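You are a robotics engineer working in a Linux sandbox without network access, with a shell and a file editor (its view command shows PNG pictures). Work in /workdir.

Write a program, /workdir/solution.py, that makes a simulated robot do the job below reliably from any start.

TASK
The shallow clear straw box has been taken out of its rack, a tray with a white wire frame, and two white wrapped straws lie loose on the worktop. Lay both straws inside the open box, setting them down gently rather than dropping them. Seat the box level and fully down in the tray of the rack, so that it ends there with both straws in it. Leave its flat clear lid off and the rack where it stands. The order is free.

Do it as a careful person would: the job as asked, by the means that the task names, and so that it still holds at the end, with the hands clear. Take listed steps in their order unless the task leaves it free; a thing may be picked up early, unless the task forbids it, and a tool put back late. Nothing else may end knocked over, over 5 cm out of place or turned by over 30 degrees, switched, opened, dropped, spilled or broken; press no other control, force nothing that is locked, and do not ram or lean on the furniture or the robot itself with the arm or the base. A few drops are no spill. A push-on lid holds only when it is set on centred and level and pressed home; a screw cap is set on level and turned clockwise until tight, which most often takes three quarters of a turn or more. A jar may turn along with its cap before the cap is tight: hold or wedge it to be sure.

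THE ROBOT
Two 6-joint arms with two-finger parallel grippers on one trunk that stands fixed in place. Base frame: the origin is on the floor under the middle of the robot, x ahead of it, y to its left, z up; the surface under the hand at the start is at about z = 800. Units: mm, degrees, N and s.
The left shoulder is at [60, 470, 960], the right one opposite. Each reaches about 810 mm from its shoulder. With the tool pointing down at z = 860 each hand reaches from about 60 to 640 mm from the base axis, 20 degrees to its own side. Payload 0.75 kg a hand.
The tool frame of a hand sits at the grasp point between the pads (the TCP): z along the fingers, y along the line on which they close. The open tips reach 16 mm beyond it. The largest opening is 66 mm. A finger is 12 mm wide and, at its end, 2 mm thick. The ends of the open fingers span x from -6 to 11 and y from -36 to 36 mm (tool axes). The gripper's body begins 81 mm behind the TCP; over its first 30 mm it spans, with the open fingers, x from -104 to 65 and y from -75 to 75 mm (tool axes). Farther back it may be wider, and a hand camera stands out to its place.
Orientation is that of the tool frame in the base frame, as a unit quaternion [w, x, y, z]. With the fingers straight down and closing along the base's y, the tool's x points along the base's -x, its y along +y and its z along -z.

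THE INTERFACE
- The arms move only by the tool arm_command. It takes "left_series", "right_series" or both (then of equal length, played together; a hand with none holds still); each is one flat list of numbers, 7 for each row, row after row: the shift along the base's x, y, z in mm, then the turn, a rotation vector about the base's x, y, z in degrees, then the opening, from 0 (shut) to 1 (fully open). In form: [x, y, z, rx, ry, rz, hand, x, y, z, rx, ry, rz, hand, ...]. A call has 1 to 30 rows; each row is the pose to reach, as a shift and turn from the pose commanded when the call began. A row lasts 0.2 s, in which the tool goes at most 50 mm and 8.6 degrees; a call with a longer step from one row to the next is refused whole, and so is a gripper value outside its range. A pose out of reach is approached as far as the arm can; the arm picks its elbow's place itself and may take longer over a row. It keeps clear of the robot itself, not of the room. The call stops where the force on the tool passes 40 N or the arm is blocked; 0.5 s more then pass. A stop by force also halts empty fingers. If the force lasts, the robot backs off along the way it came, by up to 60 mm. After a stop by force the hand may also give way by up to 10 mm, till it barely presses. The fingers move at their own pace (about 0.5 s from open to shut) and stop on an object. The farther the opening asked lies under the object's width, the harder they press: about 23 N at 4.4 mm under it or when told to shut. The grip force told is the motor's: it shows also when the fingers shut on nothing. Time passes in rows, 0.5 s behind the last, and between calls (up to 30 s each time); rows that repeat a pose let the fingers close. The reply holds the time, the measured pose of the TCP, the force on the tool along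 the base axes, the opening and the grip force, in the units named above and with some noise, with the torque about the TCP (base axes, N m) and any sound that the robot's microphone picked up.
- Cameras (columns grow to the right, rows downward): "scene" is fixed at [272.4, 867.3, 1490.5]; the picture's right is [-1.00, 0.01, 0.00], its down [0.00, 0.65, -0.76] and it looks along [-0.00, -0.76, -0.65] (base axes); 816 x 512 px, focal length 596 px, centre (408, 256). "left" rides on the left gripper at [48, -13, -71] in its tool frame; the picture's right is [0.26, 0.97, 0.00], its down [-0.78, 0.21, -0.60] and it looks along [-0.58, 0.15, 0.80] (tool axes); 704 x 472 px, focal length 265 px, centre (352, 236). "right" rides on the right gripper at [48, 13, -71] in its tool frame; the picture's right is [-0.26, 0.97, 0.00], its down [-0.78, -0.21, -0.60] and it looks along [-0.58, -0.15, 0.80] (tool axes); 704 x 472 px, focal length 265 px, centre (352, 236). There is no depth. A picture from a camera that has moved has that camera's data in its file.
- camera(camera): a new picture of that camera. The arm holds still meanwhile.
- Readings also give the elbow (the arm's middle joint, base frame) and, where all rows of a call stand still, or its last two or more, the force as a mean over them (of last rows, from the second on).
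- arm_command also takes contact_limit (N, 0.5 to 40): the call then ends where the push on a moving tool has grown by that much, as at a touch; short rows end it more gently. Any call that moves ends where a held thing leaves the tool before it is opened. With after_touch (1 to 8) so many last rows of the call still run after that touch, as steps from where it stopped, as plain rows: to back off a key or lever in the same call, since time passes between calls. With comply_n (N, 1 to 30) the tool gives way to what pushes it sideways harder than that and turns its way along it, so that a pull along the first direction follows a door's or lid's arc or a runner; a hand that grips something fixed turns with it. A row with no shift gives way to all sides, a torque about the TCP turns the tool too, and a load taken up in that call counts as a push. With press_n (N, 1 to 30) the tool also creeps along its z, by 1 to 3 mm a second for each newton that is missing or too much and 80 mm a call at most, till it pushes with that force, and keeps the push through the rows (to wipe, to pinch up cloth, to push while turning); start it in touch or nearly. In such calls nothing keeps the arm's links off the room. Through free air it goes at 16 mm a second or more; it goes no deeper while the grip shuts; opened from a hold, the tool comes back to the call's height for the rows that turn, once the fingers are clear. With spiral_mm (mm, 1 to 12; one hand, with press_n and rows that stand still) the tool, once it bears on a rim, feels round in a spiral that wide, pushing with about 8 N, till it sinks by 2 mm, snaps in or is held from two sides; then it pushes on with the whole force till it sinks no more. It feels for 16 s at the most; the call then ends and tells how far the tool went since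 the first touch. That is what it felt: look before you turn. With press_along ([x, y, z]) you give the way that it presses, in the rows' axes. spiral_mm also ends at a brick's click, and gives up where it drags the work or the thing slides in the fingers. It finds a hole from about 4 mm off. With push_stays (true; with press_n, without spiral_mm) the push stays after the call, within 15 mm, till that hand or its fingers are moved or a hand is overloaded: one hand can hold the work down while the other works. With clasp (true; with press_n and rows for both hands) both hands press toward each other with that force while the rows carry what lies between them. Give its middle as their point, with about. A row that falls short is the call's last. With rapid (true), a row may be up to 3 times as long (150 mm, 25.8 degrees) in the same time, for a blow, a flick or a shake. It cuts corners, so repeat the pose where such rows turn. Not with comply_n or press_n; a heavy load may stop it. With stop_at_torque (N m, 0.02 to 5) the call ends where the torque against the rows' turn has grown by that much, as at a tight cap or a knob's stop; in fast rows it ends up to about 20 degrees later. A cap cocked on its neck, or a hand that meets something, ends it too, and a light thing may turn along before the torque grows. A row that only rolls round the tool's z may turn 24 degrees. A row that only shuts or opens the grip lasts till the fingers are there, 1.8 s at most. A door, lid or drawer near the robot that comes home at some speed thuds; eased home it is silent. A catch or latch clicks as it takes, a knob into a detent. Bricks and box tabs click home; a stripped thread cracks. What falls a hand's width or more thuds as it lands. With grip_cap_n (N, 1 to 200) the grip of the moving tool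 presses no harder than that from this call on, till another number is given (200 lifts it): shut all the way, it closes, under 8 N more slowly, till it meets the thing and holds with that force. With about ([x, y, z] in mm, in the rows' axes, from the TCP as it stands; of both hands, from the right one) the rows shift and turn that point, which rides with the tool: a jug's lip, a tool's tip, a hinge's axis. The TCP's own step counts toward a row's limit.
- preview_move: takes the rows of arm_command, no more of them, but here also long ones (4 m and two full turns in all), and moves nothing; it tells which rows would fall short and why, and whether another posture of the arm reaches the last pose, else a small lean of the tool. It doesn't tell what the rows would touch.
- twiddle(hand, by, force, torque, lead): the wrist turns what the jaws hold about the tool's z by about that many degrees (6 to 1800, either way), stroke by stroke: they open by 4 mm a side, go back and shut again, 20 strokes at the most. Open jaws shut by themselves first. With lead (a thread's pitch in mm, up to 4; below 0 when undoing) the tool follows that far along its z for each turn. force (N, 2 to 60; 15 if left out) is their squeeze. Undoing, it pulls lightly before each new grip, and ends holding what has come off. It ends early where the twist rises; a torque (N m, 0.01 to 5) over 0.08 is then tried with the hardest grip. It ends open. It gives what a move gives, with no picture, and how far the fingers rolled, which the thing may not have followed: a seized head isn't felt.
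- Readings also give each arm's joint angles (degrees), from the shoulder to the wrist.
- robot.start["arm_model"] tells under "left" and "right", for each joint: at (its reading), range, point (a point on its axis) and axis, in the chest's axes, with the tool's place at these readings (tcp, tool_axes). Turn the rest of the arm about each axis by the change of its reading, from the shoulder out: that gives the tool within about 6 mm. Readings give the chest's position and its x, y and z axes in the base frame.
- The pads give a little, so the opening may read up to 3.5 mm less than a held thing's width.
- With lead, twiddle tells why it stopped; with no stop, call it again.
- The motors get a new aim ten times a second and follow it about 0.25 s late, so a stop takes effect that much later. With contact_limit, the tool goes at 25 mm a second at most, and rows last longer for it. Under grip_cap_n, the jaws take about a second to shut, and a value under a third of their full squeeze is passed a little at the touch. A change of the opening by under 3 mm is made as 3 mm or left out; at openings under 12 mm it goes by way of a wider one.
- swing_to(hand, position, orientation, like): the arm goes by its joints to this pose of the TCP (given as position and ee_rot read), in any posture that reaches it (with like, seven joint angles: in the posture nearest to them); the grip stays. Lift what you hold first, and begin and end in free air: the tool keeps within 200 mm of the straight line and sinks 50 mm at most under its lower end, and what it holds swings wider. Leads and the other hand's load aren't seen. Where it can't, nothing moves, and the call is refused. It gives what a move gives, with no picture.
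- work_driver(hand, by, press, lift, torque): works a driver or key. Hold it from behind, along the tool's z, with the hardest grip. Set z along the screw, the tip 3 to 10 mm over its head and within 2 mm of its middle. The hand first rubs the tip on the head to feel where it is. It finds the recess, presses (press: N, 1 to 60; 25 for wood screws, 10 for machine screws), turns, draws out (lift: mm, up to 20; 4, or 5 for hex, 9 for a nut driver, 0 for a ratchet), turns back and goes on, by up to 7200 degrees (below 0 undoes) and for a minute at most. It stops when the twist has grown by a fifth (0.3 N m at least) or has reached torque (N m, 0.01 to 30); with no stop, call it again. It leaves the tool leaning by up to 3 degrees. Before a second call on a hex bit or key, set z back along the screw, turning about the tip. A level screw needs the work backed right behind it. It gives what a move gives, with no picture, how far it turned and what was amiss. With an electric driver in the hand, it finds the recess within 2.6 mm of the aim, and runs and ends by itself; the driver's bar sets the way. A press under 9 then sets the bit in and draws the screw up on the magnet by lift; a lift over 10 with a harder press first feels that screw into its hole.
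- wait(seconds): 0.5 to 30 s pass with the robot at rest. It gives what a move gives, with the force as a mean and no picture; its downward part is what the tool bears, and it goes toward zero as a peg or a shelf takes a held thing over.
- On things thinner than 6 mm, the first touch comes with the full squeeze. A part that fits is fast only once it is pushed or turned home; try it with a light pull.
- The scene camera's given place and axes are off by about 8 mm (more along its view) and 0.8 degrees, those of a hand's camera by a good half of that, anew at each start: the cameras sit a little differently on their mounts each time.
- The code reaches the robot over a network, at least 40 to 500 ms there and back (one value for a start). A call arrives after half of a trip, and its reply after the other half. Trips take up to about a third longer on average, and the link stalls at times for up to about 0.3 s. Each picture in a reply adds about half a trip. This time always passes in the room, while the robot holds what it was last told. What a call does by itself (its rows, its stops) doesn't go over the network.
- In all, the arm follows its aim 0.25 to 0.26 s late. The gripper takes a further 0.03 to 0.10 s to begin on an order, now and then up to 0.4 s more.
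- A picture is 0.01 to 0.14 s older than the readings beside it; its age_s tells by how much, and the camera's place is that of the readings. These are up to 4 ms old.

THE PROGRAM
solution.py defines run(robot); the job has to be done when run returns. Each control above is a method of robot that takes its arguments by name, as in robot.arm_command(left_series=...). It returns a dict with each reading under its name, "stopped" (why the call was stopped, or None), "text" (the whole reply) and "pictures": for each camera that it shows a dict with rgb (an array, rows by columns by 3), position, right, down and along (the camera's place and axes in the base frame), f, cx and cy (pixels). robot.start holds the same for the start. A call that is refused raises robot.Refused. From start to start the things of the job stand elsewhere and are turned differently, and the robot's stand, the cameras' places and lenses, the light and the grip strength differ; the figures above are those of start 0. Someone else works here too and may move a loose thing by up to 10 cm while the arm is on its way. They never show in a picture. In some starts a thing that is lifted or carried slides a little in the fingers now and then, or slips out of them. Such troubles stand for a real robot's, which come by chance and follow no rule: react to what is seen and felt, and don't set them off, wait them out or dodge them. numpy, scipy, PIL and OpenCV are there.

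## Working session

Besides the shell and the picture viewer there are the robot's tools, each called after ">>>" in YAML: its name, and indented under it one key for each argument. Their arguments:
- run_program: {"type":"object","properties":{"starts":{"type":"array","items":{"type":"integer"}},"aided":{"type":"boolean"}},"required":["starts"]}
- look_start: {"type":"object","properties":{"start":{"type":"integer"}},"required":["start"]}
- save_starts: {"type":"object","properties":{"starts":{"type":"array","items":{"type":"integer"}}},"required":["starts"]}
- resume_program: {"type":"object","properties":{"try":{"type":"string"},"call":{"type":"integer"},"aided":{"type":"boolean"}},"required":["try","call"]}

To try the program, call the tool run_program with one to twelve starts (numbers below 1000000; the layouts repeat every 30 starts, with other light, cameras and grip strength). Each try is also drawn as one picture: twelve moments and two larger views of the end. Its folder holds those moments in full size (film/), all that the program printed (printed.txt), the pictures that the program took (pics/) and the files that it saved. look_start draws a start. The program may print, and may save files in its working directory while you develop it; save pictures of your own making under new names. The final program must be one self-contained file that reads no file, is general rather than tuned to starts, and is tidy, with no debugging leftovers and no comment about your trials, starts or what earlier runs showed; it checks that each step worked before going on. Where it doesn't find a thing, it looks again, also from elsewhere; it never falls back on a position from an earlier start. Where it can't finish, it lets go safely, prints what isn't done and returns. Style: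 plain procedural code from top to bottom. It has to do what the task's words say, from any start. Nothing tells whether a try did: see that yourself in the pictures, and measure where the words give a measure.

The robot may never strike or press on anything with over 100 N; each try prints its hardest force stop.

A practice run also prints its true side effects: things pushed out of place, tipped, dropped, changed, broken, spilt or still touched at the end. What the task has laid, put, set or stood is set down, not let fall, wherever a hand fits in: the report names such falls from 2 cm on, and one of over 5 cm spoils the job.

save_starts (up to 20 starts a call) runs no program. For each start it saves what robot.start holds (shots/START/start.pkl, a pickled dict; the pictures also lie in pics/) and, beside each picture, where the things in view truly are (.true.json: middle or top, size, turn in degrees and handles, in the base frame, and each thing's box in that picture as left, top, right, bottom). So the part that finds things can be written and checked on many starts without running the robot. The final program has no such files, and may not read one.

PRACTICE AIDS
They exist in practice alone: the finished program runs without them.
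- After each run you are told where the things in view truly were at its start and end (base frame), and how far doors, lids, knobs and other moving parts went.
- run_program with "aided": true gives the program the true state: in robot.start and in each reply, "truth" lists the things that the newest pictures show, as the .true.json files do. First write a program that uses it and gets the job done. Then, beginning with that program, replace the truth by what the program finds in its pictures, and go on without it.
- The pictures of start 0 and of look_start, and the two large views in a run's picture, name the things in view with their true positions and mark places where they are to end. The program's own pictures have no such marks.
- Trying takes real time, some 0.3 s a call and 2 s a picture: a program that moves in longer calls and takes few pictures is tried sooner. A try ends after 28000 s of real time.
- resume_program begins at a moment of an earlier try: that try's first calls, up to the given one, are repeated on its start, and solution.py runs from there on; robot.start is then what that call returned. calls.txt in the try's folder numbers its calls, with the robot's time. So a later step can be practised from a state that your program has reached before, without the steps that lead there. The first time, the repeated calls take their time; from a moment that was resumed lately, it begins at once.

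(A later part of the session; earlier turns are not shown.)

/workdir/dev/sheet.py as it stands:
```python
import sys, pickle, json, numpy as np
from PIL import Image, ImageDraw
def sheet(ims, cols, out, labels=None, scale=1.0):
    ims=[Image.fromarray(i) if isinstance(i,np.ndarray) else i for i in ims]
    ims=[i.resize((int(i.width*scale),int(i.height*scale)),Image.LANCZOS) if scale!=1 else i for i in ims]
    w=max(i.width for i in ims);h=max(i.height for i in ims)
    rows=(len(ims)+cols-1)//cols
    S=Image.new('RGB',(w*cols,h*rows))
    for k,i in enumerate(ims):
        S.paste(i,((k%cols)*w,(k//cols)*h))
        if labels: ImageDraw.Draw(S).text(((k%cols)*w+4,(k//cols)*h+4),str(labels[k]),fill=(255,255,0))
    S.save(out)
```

View /workdir/dev/sheet0.png

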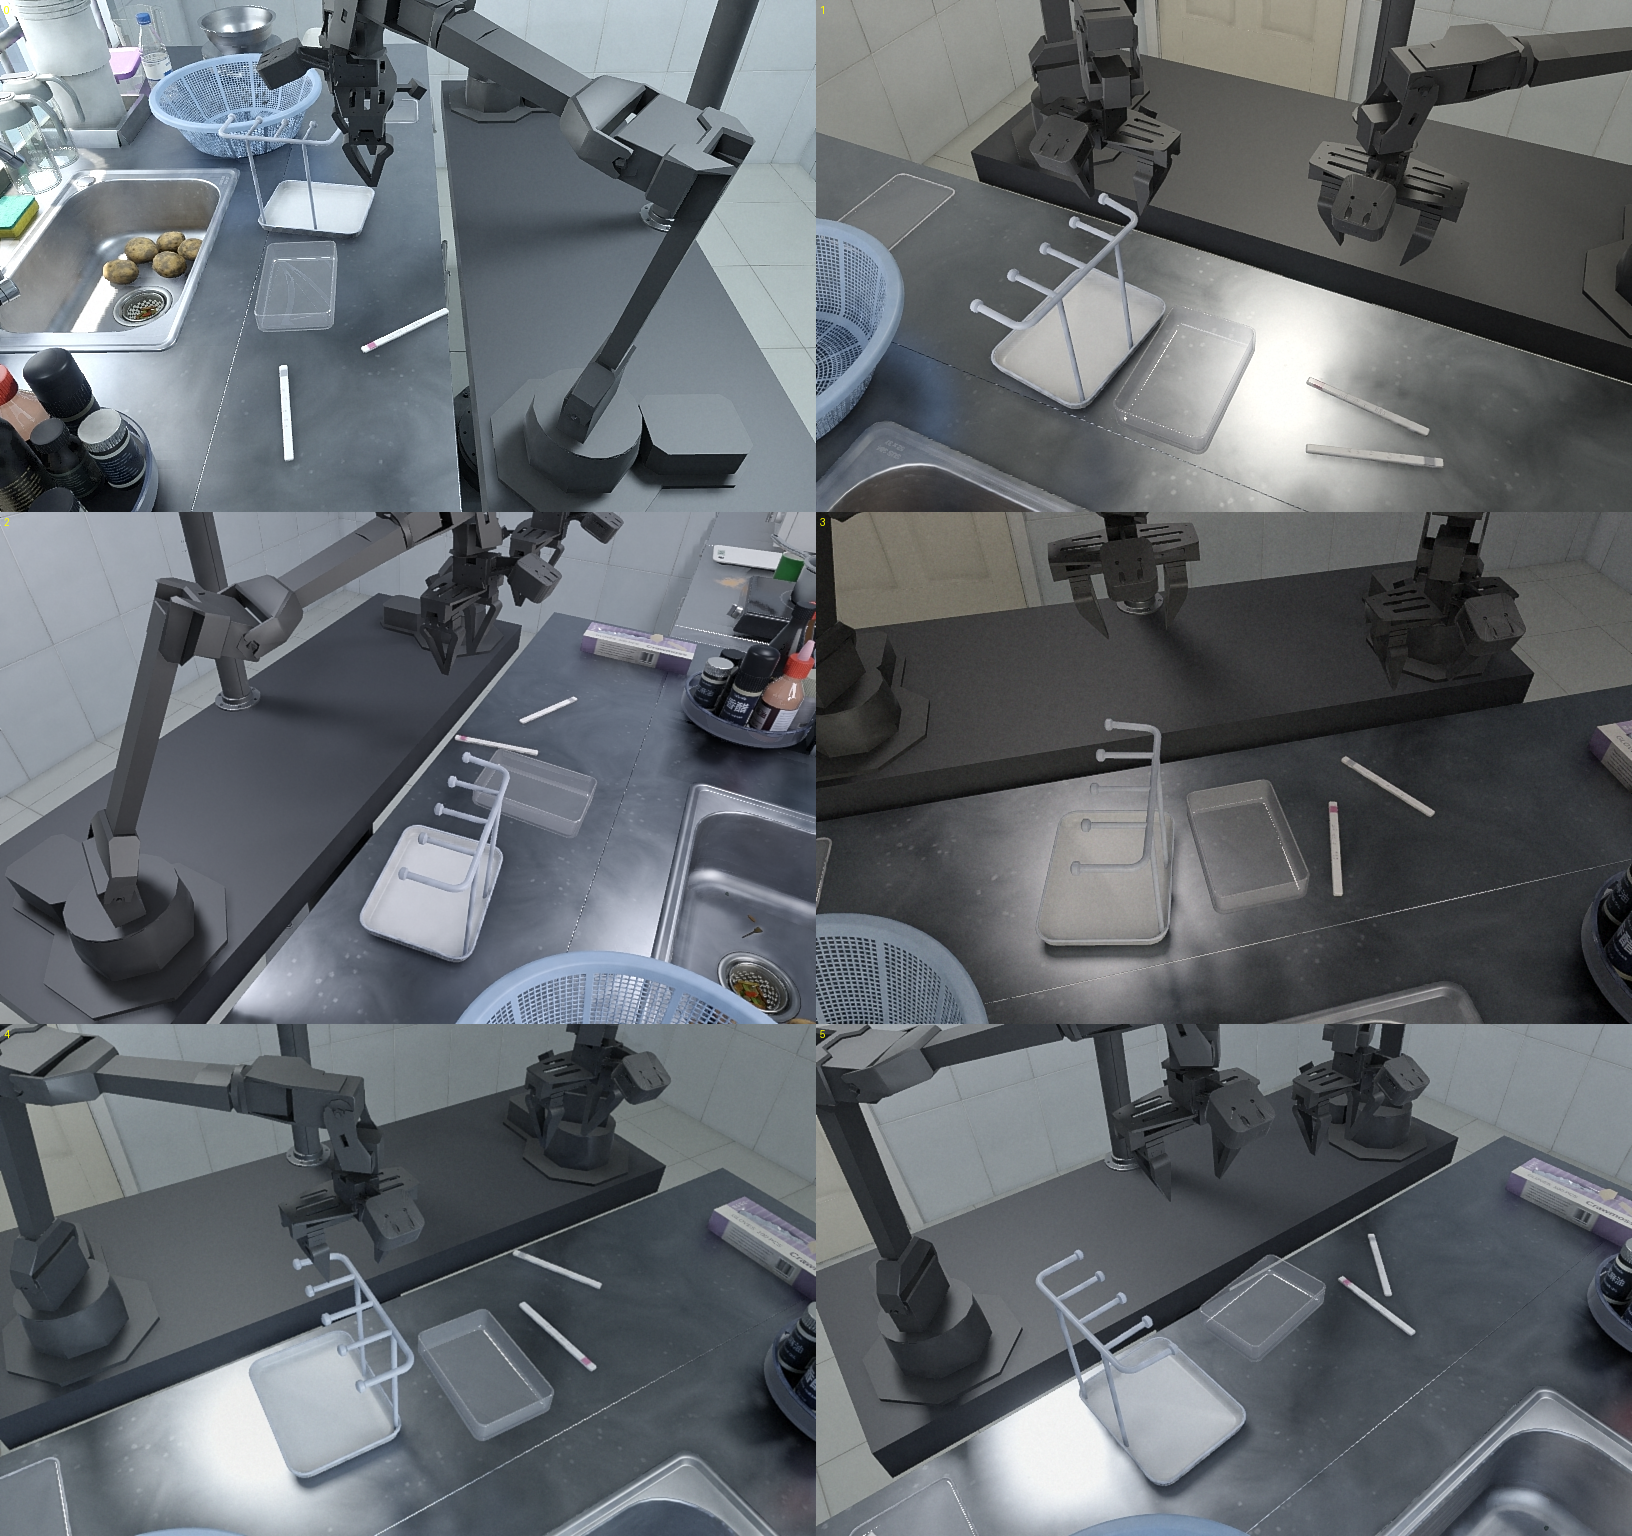

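View /workdir/dev/sheet1.png

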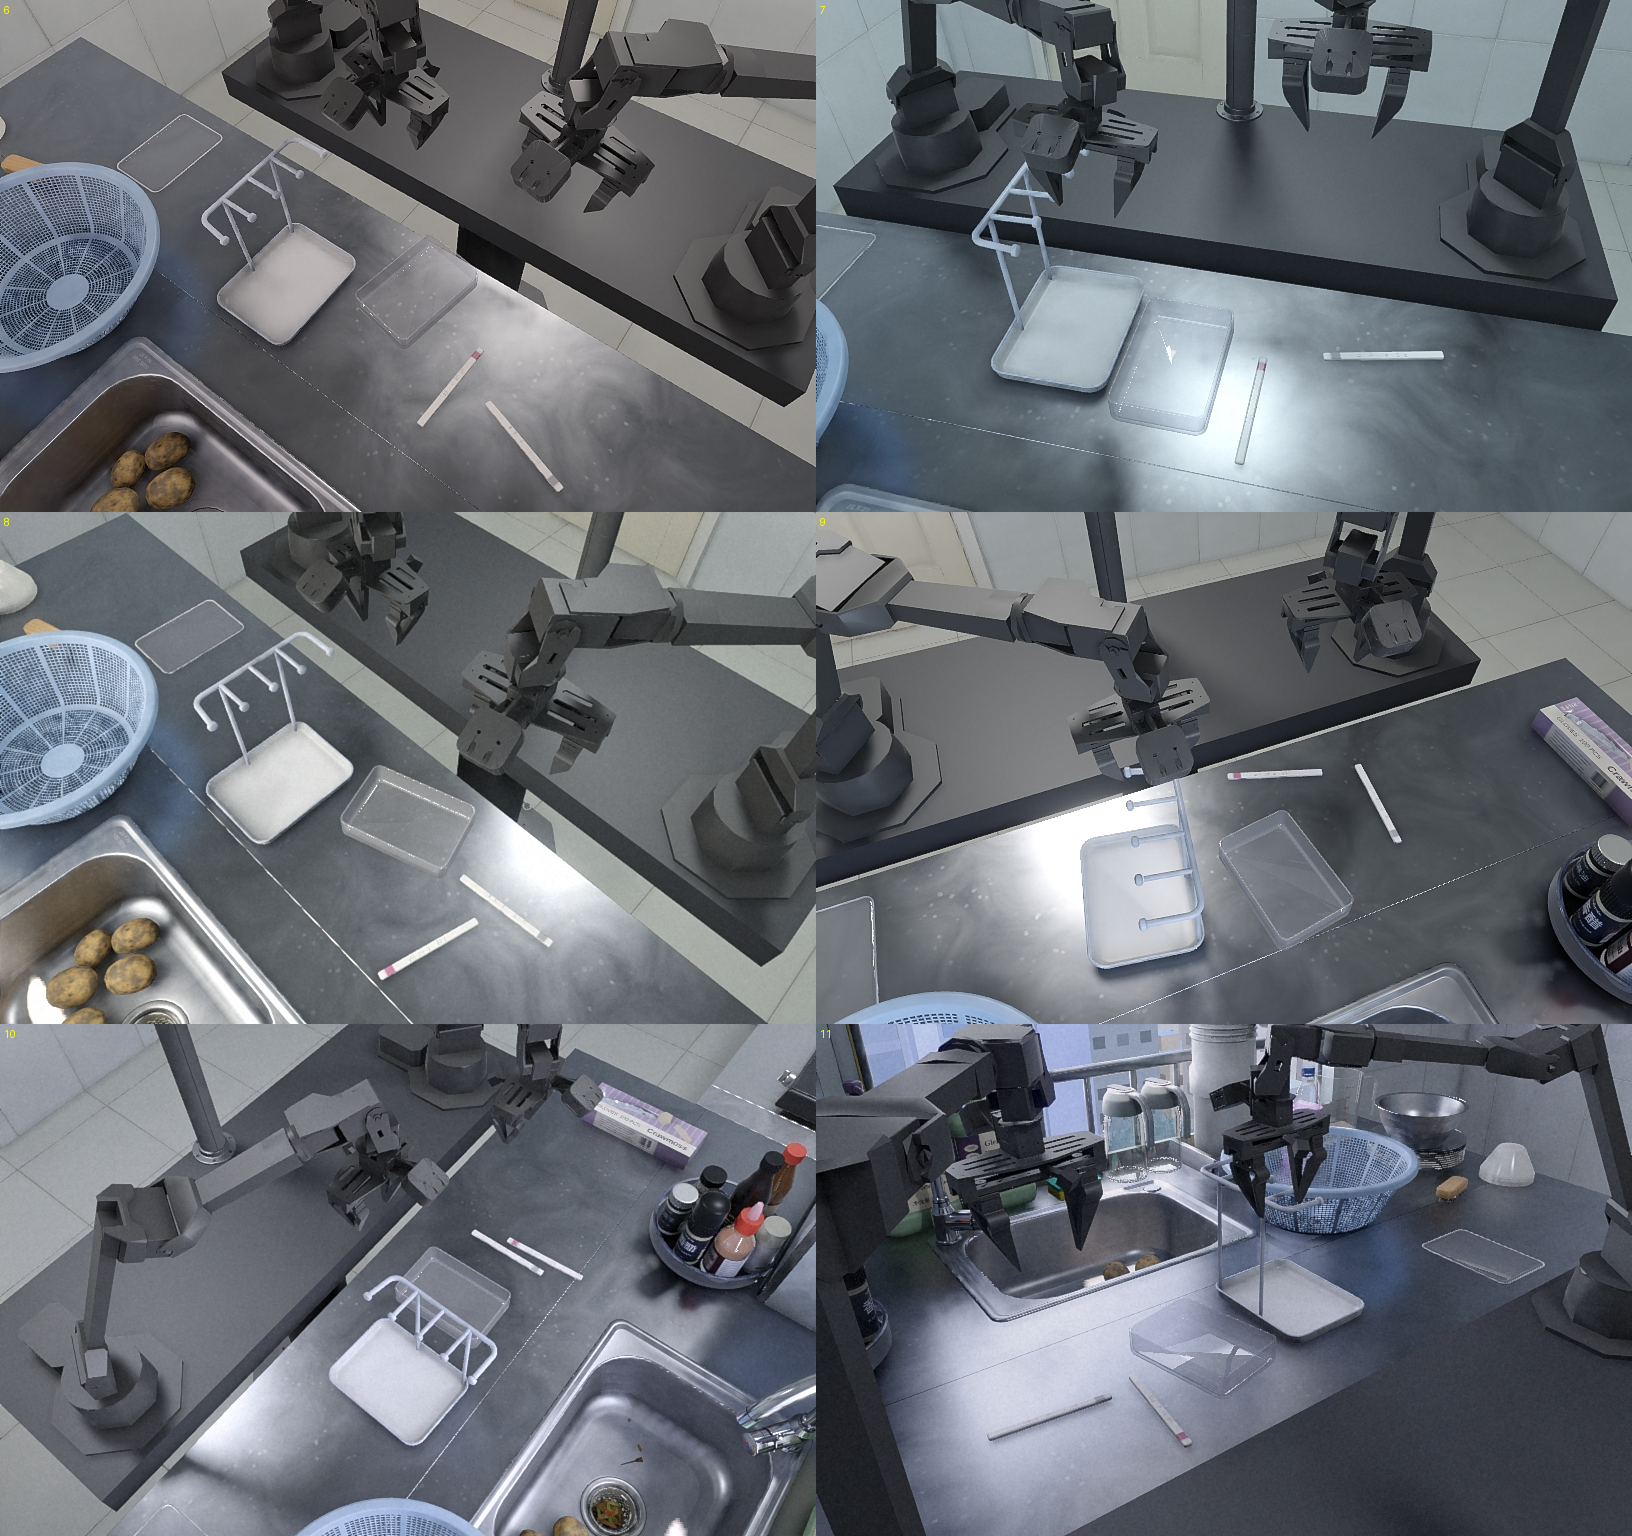

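View /workdir/dev/sheet2.png

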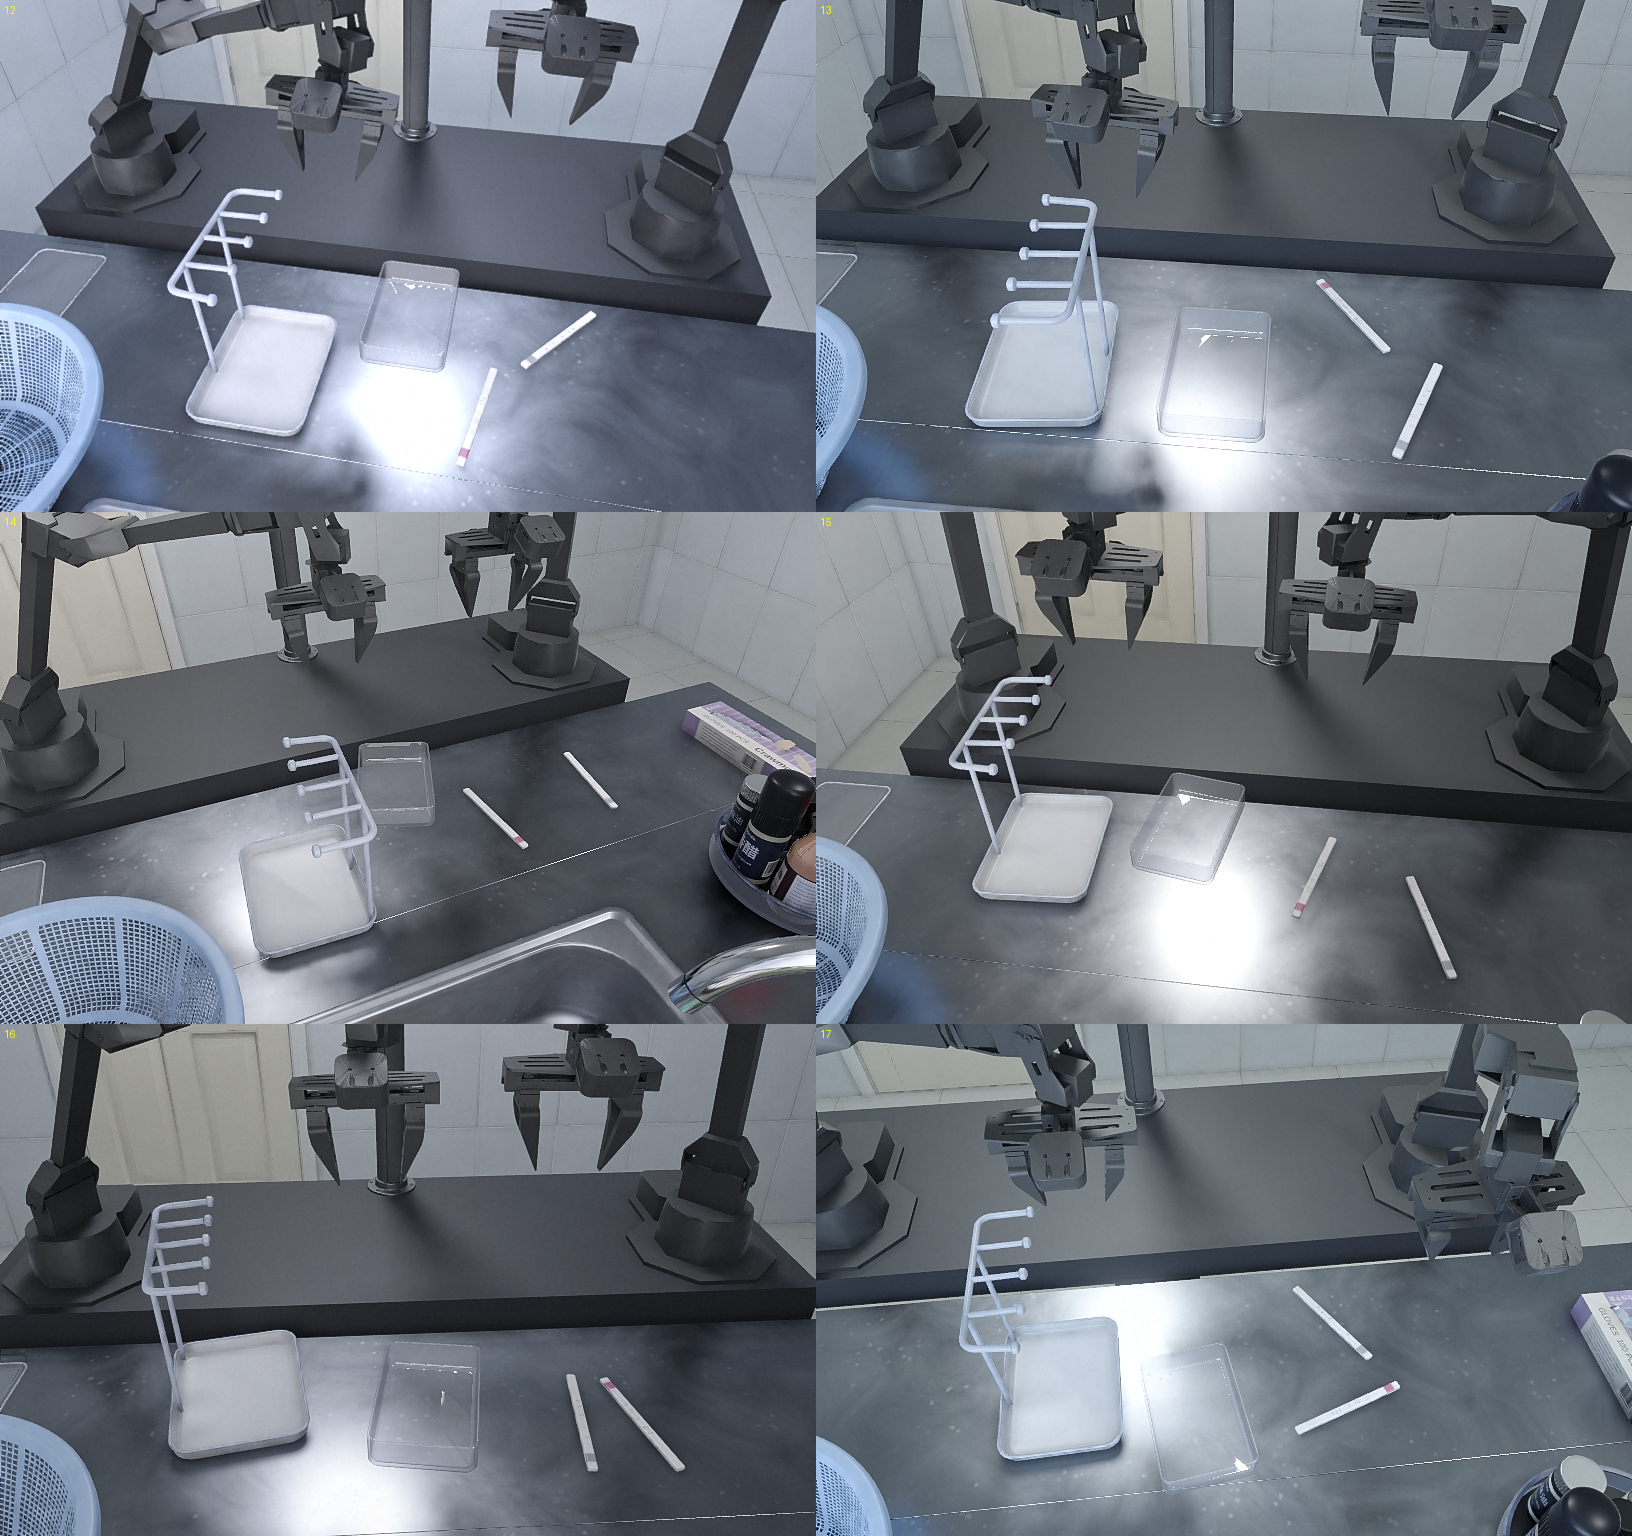

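>>> save_starts:
  starts: [20,21,22,23,24,25,26,27,28,29,30,31,32,33,34,35,36,37,38,39]

```text
shots/20: start.pkl, pics/000_scene.true.json, pics/000_right.true.json, pics/000_left.true.json
shots/21: start.pkl, pics/000_scene.true.json, pics/000_right.true.json, pics/000_left.true.json
shots/22: start.pkl, pics/000_scene.true.json, pics/000_right.true.json, pics/000_left.true.json
shots/23: start.pkl, pics/000_scene.true.json, pics/000_right.true.json, pics/000_left.true.json
shots/24: start.pkl, pics/000_scene.true.json, pics/000_right.true.json, pics/000_left.true.json
shots/25: start.pkl, pics/000_scene.true.json, pics/000_right.true.json, pics/000_left.true.json
shots/26: start.pkl, pics/000_scene.true.json, pics/000_right.true.json, pics/000_left.true.json
shots/27: start.pkl, pics/000_scene.true.json, pics/000_right.true.json, pics/000_left.true.json
shots/28: start.pkl, pics/000_scene.true.json, pics/000_right.true.json, pics/000_left.true.json
shots/29: start.pkl, pics/000_scene.true.json, pics/000_right.true.json, pics/000_left.true.json
shots/30: start.pkl, pics/000_scene.true.json, pics/000_right.true.json, pics/000_left.true.json
shots/31: start.pkl, pics/000_scene.true.json, pics/000_right.true.json, pics/000_left.true.json
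shots/32: start.pkl, pics/000_scene.true.json, pics/000_right.true.json, pics/000_left.true.json
shots/33: start.pkl, pics/000_scene.true.json, pics/000_right.true.json, pics/000_left.true.json
shots/34: start.pkl, pics/000_scene.true.json, pics/000_right.true.json, pics/000_left.true.json
shots/35: start.pkl, pics/000_scene.true.json, pics/000_right.true.json, pics/000_left.true.json
shots/36: start.pkl, pics/000_scene.true.json, pics/000_right.true.json, pics/000_left.true.json
shots/37: start.pkl, pics/000_scene.true.json, pics/000_right.true.json, pics/000_left.true.json
shots/38: start.pkl, pics/000_scene.true.json, pics/000_right.true.json, pics/000_left.true.json
shots/39: start.pkl, pics/000_scene.true.json, pics/000_right.true.json, pics/000_left.true.json
```

```bash
cd /workdir; python3 - <<'E'
import pickle, json
for s in range(20,40):
    d=pickle.load(open(f'shots/{s}/start.pkl','rb'))
    t=json.load(open(f'shots/{s}/pics/000_scene.true.json'))['things']
    p=d['pictures']['scene']
    print(s,'cam',p['position'],p['f'],'L',d['left_position'],'R',d['right_position'])
    print('    ',[(x['name'].split()[-1],[int(v) for v in x.get('centre',x.get('top'))],x.get('yaw')) for x in t if any(k in x['name'] for k in ('straw','rack'))])
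names={}
for s in range(40):
    for c in ('scene','left','right'):
        for x in json.load(open(f'shots/{s}/pics/000_{c}.true.json'))['things']:
            names.setdefault(x['name'],[]).append((s,x.get('centre',x.get('top')),x.get('size')))
for k,v in names.items(): print(k,len(v),v[0], set(tuple(a[2]) if a[2] else None for a in v) if 'straw' in k or 'rack' in k else '')
import sys; sys.path.insert(0,'dev')
from sheet import *
ss=list(range(18,30))
sheet([pickle.load(open(f'shots/{s}/start.pkl','rb'))['pictures']['scene']['rgb'] for s in ss],3,f'dev/sheet3.png',ss,0.75)
E
```

```text
20 cam [ 876.6  214.3 1467.7] 702.8 L [356.6, 219.5, 1056.2] R [337.4, -107.3, 1025.1]
     [('straw', [277, 164, 803], 70.0), ('box', [389, 52, 820], -89.0), ('straw', [355, 251, 803], -117.0), ('rack', [300, -198, 804], 14.0), ('rack', [295, -177, 904], 14.0)]
21 cam [-150.8  381.7 1619.1] 703.4 L [363.1, 257.0, 1078.6] R [273.5, -96.8, 1095.6]
     [('straw', [322, 140, 803], -97.0), ('box', [321, 13, 820], 84.0), ('straw', [378, 285, 803], -125.0), ('rack', [420, -150, 804], 90.0), ('rack', [398, -150, 904], 90.0)]
22 cam [ 574.9  415.9 1607.6] 572.5 L [317.8, 157.2, 1060.4] R [340.9, -93.8, 1024.7]
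     [('straw', [390, 150, 803], -90.0), ('box', [447, 41, 820], 77.0), ('straw', [415, 228, 803], 130.0), ('rack', [311, -147, 804], -92.0), ('rack', [333, -148, 904], -92.0)]
23 cam [ 783.2  110.2 1609.2] 697.2 L [354.5, 222.9, 1073.8] R [347.4, -68.1, 1024.9]
     [('straw', [390, 150, 803], -90.0), ('box', [456, 65, 820], -87.0), ('straw', [287, 203, 803], 70.0), ('rack', [396, -152, 804], 84.0), ('rack', [374, -150, 904], 84.0)]
24 cam [ 889.9 -245.9 1565.1] 614.8 L [308.0, 176.5, 1063.6] R [339.8, -99.4, 1025.2]
     [('straw', [366, 163, 803], -84.0), ('box', [342, -17, 820], -97.0), ('straw', [477, 273, 803], -15.0), ('rack', [394, -235, 804], -175.0), ('rack', [396, -257, 904], -175.0)]
25 cam [ 405.4 1040.6 1705.4] 703.4 L [283.9, 212.1, 1126.9] R [353.5, -23.3, 1024.7]
     [('straw', [363, 185, 803], -90.0), ('box', [431, 62, 820], -88.0), ('straw', [370, 352, 803], -15.0), ('rack', [337, -119, 804], 87.0), ('rack', [315, -118, 904], 87.0)]
26 cam [ 719.1 -486.8 1379.2] 581.6 L [338.7, 364.7, 1067.6] R [352.4, -33.3, 1023.5]
     [('straw', [319, 307, 803], 87.0), ('box', [311, 85, 820], 113.0), ('straw', [287, 244, 803], 92.0), ('rack', [324, -138, 804], 174.0), ('rack', [322, -160, 904], 174.0)]
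27 cam [ 863.5 -126.7 1605.8] 599.4 L [325.0, 263.8, 1121.4] R [345.4, -77.9, 1024.6]
     [('straw', [459, 180, 803], 94.0), ('box', [303, 16, 820], 84.0), ('straw', [340, 348, 803], 158.0), ('rack', [420, -150, 804], 90.0), ('rack', [398, -150, 904], 90.0)]
28 cam [ 725.3 -354.2 1531.2] 591.8 L [348.5, 348.2, 1128.8] R [289.4, -19.6, 1050.7]
     [('straw', [302, 305, 803], -157.0), ('box', [424, 114, 820], 106.0), ('straw', [442, 286, 803], 138.0), ('rack', [350, -117, 804], -171.0), ('rack', [353, -139, 904], -171.0)]
29 cam [ 996.8   88.6 1404.8] 703.4 L [332.0, 320.4, 1136.6] R [352.9, -29.1, 1024.1]
     [('straw', [300, 236, 803], -81.0), ('box', [437, 83, 820], 79.0), ('straw', [426, 290, 803], -78.0), ('rack', [420, -100, 804], 90.0), ('rack', [398, -100, 904], 90.0)]
30 cam [ 755.5 -326.4 1566. ] 574.5 L [313.9, 276.0, 1102.0] R [353.0, -31.0, 1023.5]
     [('straw', [271, 240, 803], -58.0), ('box', [450, 151, 820], -177.0), ('straw', [439, 387, 803], -168.0), ('rack', [443, -75, 804], -100.0), ('rack', [464, -79, 904], -100.0)]
31 cam [ 863.3 -260.3 1576.2] 608.4 L [337.2, 109.3, 1026.0] R [361.5, -209.4, 1051.4]
     [('straw', [376, 146, 803], 175.0), ('box', [435, -68, 820], 91.0), ('straw', [439, 173, 803], 17.0), ('rack', [425, -230, 804], -96.0), ('rack', [447, -232, 904], -96.0)]
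32 cam [ 787.4  378.8 1588.8] 664.7 L [287.9, 206.7, 1108.1] R [339.5, -101.4, 1025.6]
     [('straw', [290, 150, 803], 101.0), ('box', [400, 40, 820], -90.0), ('straw', [342, 316, 803], -27.0), ('rack', [341, -212, 804], -172.0), ('rack', [344, -234, 904], -172.0)]
33 cam [ 877.5  -96.4 1561. ] 650.2 L [282.9, 214.0, 1153.8] R [279.6, -76.5, 1094.3]
     [('straw', [420, 160, 803], 71.0), ('box', [400, 40, 820], -90.0), ('straw', [332, 272, 803], 120.0), ('rack', [400, -134, 804], -104.0), ('rack', [421, -139, 904], -104.0)]
34 cam [ 805.5  -40.5 1598.1] 694.5 L [301.0, 186.6, 1112.7] R [333.6, -118.5, 1025.8]
     [('straw', [397, 148, 803], -86.0), ('box', [409, 2, 820], 88.0), ('straw', [281, 244, 803], 118.0), ('rack', [335, -210, 804], -92.0), ('rack', [357, -211, 904], -92.0)]
35 cam [ 830.   135.  1549.6] 634.2 L [274.7, 93.3, 1063.9] R [387.8, -235.5, 1026.8]
     [('straw', [381, 107, 803], 88.0), ('box', [281, -46, 820], -171.0), ('straw', [319, 189, 803], 52.0), ('rack', [330, -274, 804], 94.0), ('rack', [308, -275, 904], 94.0), ('lid', [330, -600, 802], -90.0)]
36 cam [ 761.9 -505.5 1955.5] 703.4 L [333.1, 253.7, 1117.7] R [339.6, -101.0, 1024.4]
     [('straw', [458, 175, 803], 87.0), ('box', [359, 39, 820], 80.0), ('straw', [472, 308, 803], -18.0), ('rack', [470, -150, 804], 90.0), ('rack', [448, -150, 904], 90.0)]
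37 cam [ 801.1  -80.3 1596.9] 671.2 L [358.1, 215.8, 1026.6] R [284.8, -50.2, 1078.2]
     [('straw', [434, 146, 803], 90.0), ('box', [400, 40, 820], -90.0), ('straw', [317, 299, 803], -166.0), ('rack', [361, -114, 804], 91.0), ('rack', [339, -114, 904], 91.0)]
38 cam [ 968.7  330.4 1494.8] 623.3 L [370.5, 261.2, 1067.5] R [287.1, -41.7, 1087.0]
     [('straw', [496, 260, 803], -105.0), ('box', [380, 102, 820], 17.0), ('straw', [379, 298, 803], 5.0), ('rack', [470, -100, 804], 90.0), ('rack', [448, -100, 904], 90.0)]
39 cam [ 780.3  101.7 1625.1] 655.0 L [279.6, 218.2, 1154.0] R [278.9, -80.0, 1080.0]
     [('straw', [259, 136, 803], 162.0), ('box', [443, 60, 820], 98.0), ('straw', [371, 264, 803], -97.0), ('rack', [385, -136, 804], -100.0), ('rack', [406, -140, 904], -100.0)]
wrapped straw 240 (0, [271.0, 240.0, 803.0], [12.0, 158.0, 6.0]) {(12.0, 158.0, 6.0)}
clear straw box 120 (0, [450.0, 151.0, 820.0], [120.0, 178.0, 40.0]) {(120.0, 178.0, 40.0)}
cup rack 240 (0, [443.0, -75.0, 804.0], [142.0, 188.0]) {(154.0, 244.0, 208.0), (142.0, 188.0)}
bottle cap 267 (0, [616.0, 491.0, 917.0], [46.0, 46.0, 18.0]) 
sesame oil bottle 51 (1, [616.0, 341.0, 870.0], [45.0, 45.0, 105.0]) 
vinegar bottle 48 (1, [671.0, 299.0, 880.0], [47.0, 47.0, 125.0]) 
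chilli oil bottle 36 (1, [663.0, 356.0, 877.0], [43.0, 43.0, 118.0]) 
oyster sauce bottle 9 (3, [731.0, 413.0, 897.0], [62.0, 62.0, 158.0]) 
soy sauce bottle 9 (3, [711.0, 481.0, 930.0], [58.0, 58.0, 225.0]) 
turntable tray 3 (3, [691.0, 478.0, 820.0], None) 
jar lid 21 (10, [638.0, 478.0, 902.0], [44.0, 44.0, 18.0]) 
pepper jar 12 (10, [638.0, 478.0, 863.0], [45.0, 45.0, 90.0]) 
glove box 3 (26, [450.0, 700.0, 821.0], [82.0, 245.0, 42.0]) 
blue colander 3 (35, [651.0, -496.0, 860.0], [380.0, 380.0, 121.0]) 
straw box lid 3 (35, [330.0, -600.0, 802.0], [122.0, 180.0, 3.0]) {(122.0, 180.0, 3.0)}
```

View /workdir/dev/sheet3.png

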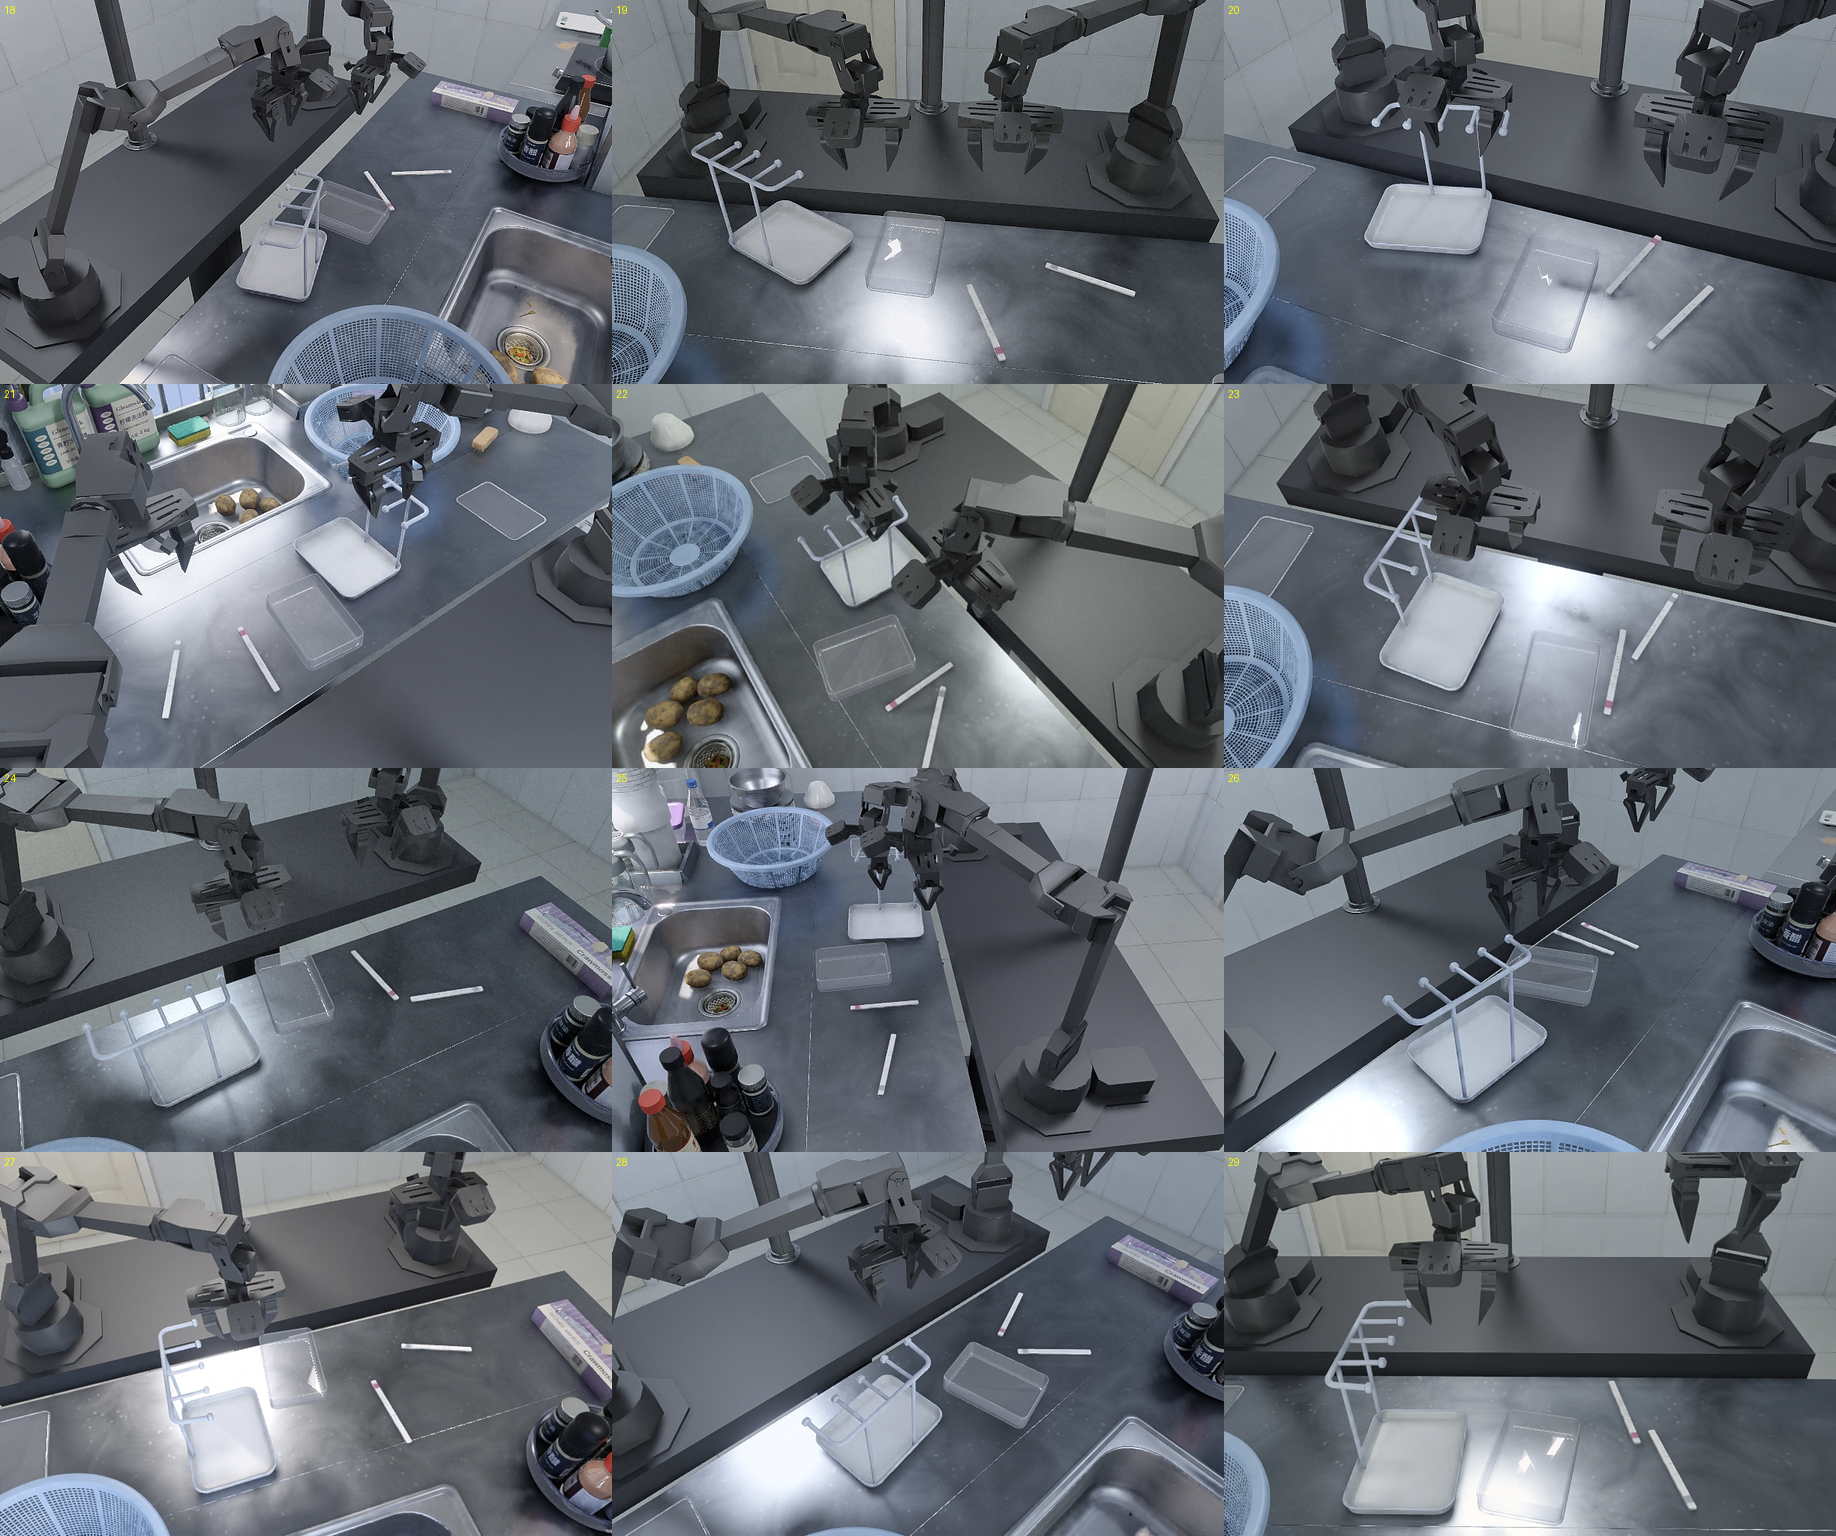

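```bash
cd /workdir; cat >> dev/sheet.py <<'E'
def load(s): return pickle.load(open(f'/workdir/shots/{s}/start.pkl','rb'))
def truth(s,c='scene'): return json.load(open(f'/workdir/shots/{s}/pics/000_{c}.true.json'))['things']
def crop(rgb,box,pad=10,z=3):
    l,t,r,b=box; im=Image.fromarray(rgb).crop((l-pad,t-pad,r+pad,b+pad))
    return im.resize((im.width*z,im.height*z),Image.BICUBIC)
E
python3 - <<'E'
import sys; sys.path.insert(0,'dev')
from sheet import *
ims=[]
for s in (16,13,1,20,11,26):
    d=load(s); t=truth(s)
    b=[x['box'] for x in t if x['name']=='cup rack' and 'box' in x][0]
    ims.append(crop(d['pictures']['scene']['rgb'],b,6,3))
sheet(ims,3,'dev/v.png',(16,13,1,20,11,26))
E
python3 -c "import torch" ; python3 -c "import mujoco"; python3 -c "import matplotlib; print('mpl')"; python3 -c "import numba"; which gcc g++ cc; python3 -V
```

```text
Python 3.13.15Traceback (most recent call last):
  File "<string>", line 1, in <module>
    import torch
ModuleNotFoundError: No module named 'torch'
Traceback (most recent call last):
  File "<string>", line 1, in <module>
    import matplotlib; print('mpl')
    ^^^^^^^^^^^^^^^^^
ModuleNotFoundError: No module named 'matplotlib'
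Traceback (most recent call last):
  File "<string>", line 1, in <module>
    import numba
ModuleNotFoundError: No module named 'numba'
which: no gcc in (/usr/local/sbin:/usr/local/bin:/usr/sbin:/usr/bin:/sbin:/bin)
which: no g++ in (/usr/local/sbin:/usr/local/bin:/usr/sbin:/usr/bin:/sbin:/bin)
which: no cc in (/usr/local/sbin:/usr/local/bin:/usr/sbin:/usr/bin:/sbin:/bin)
```

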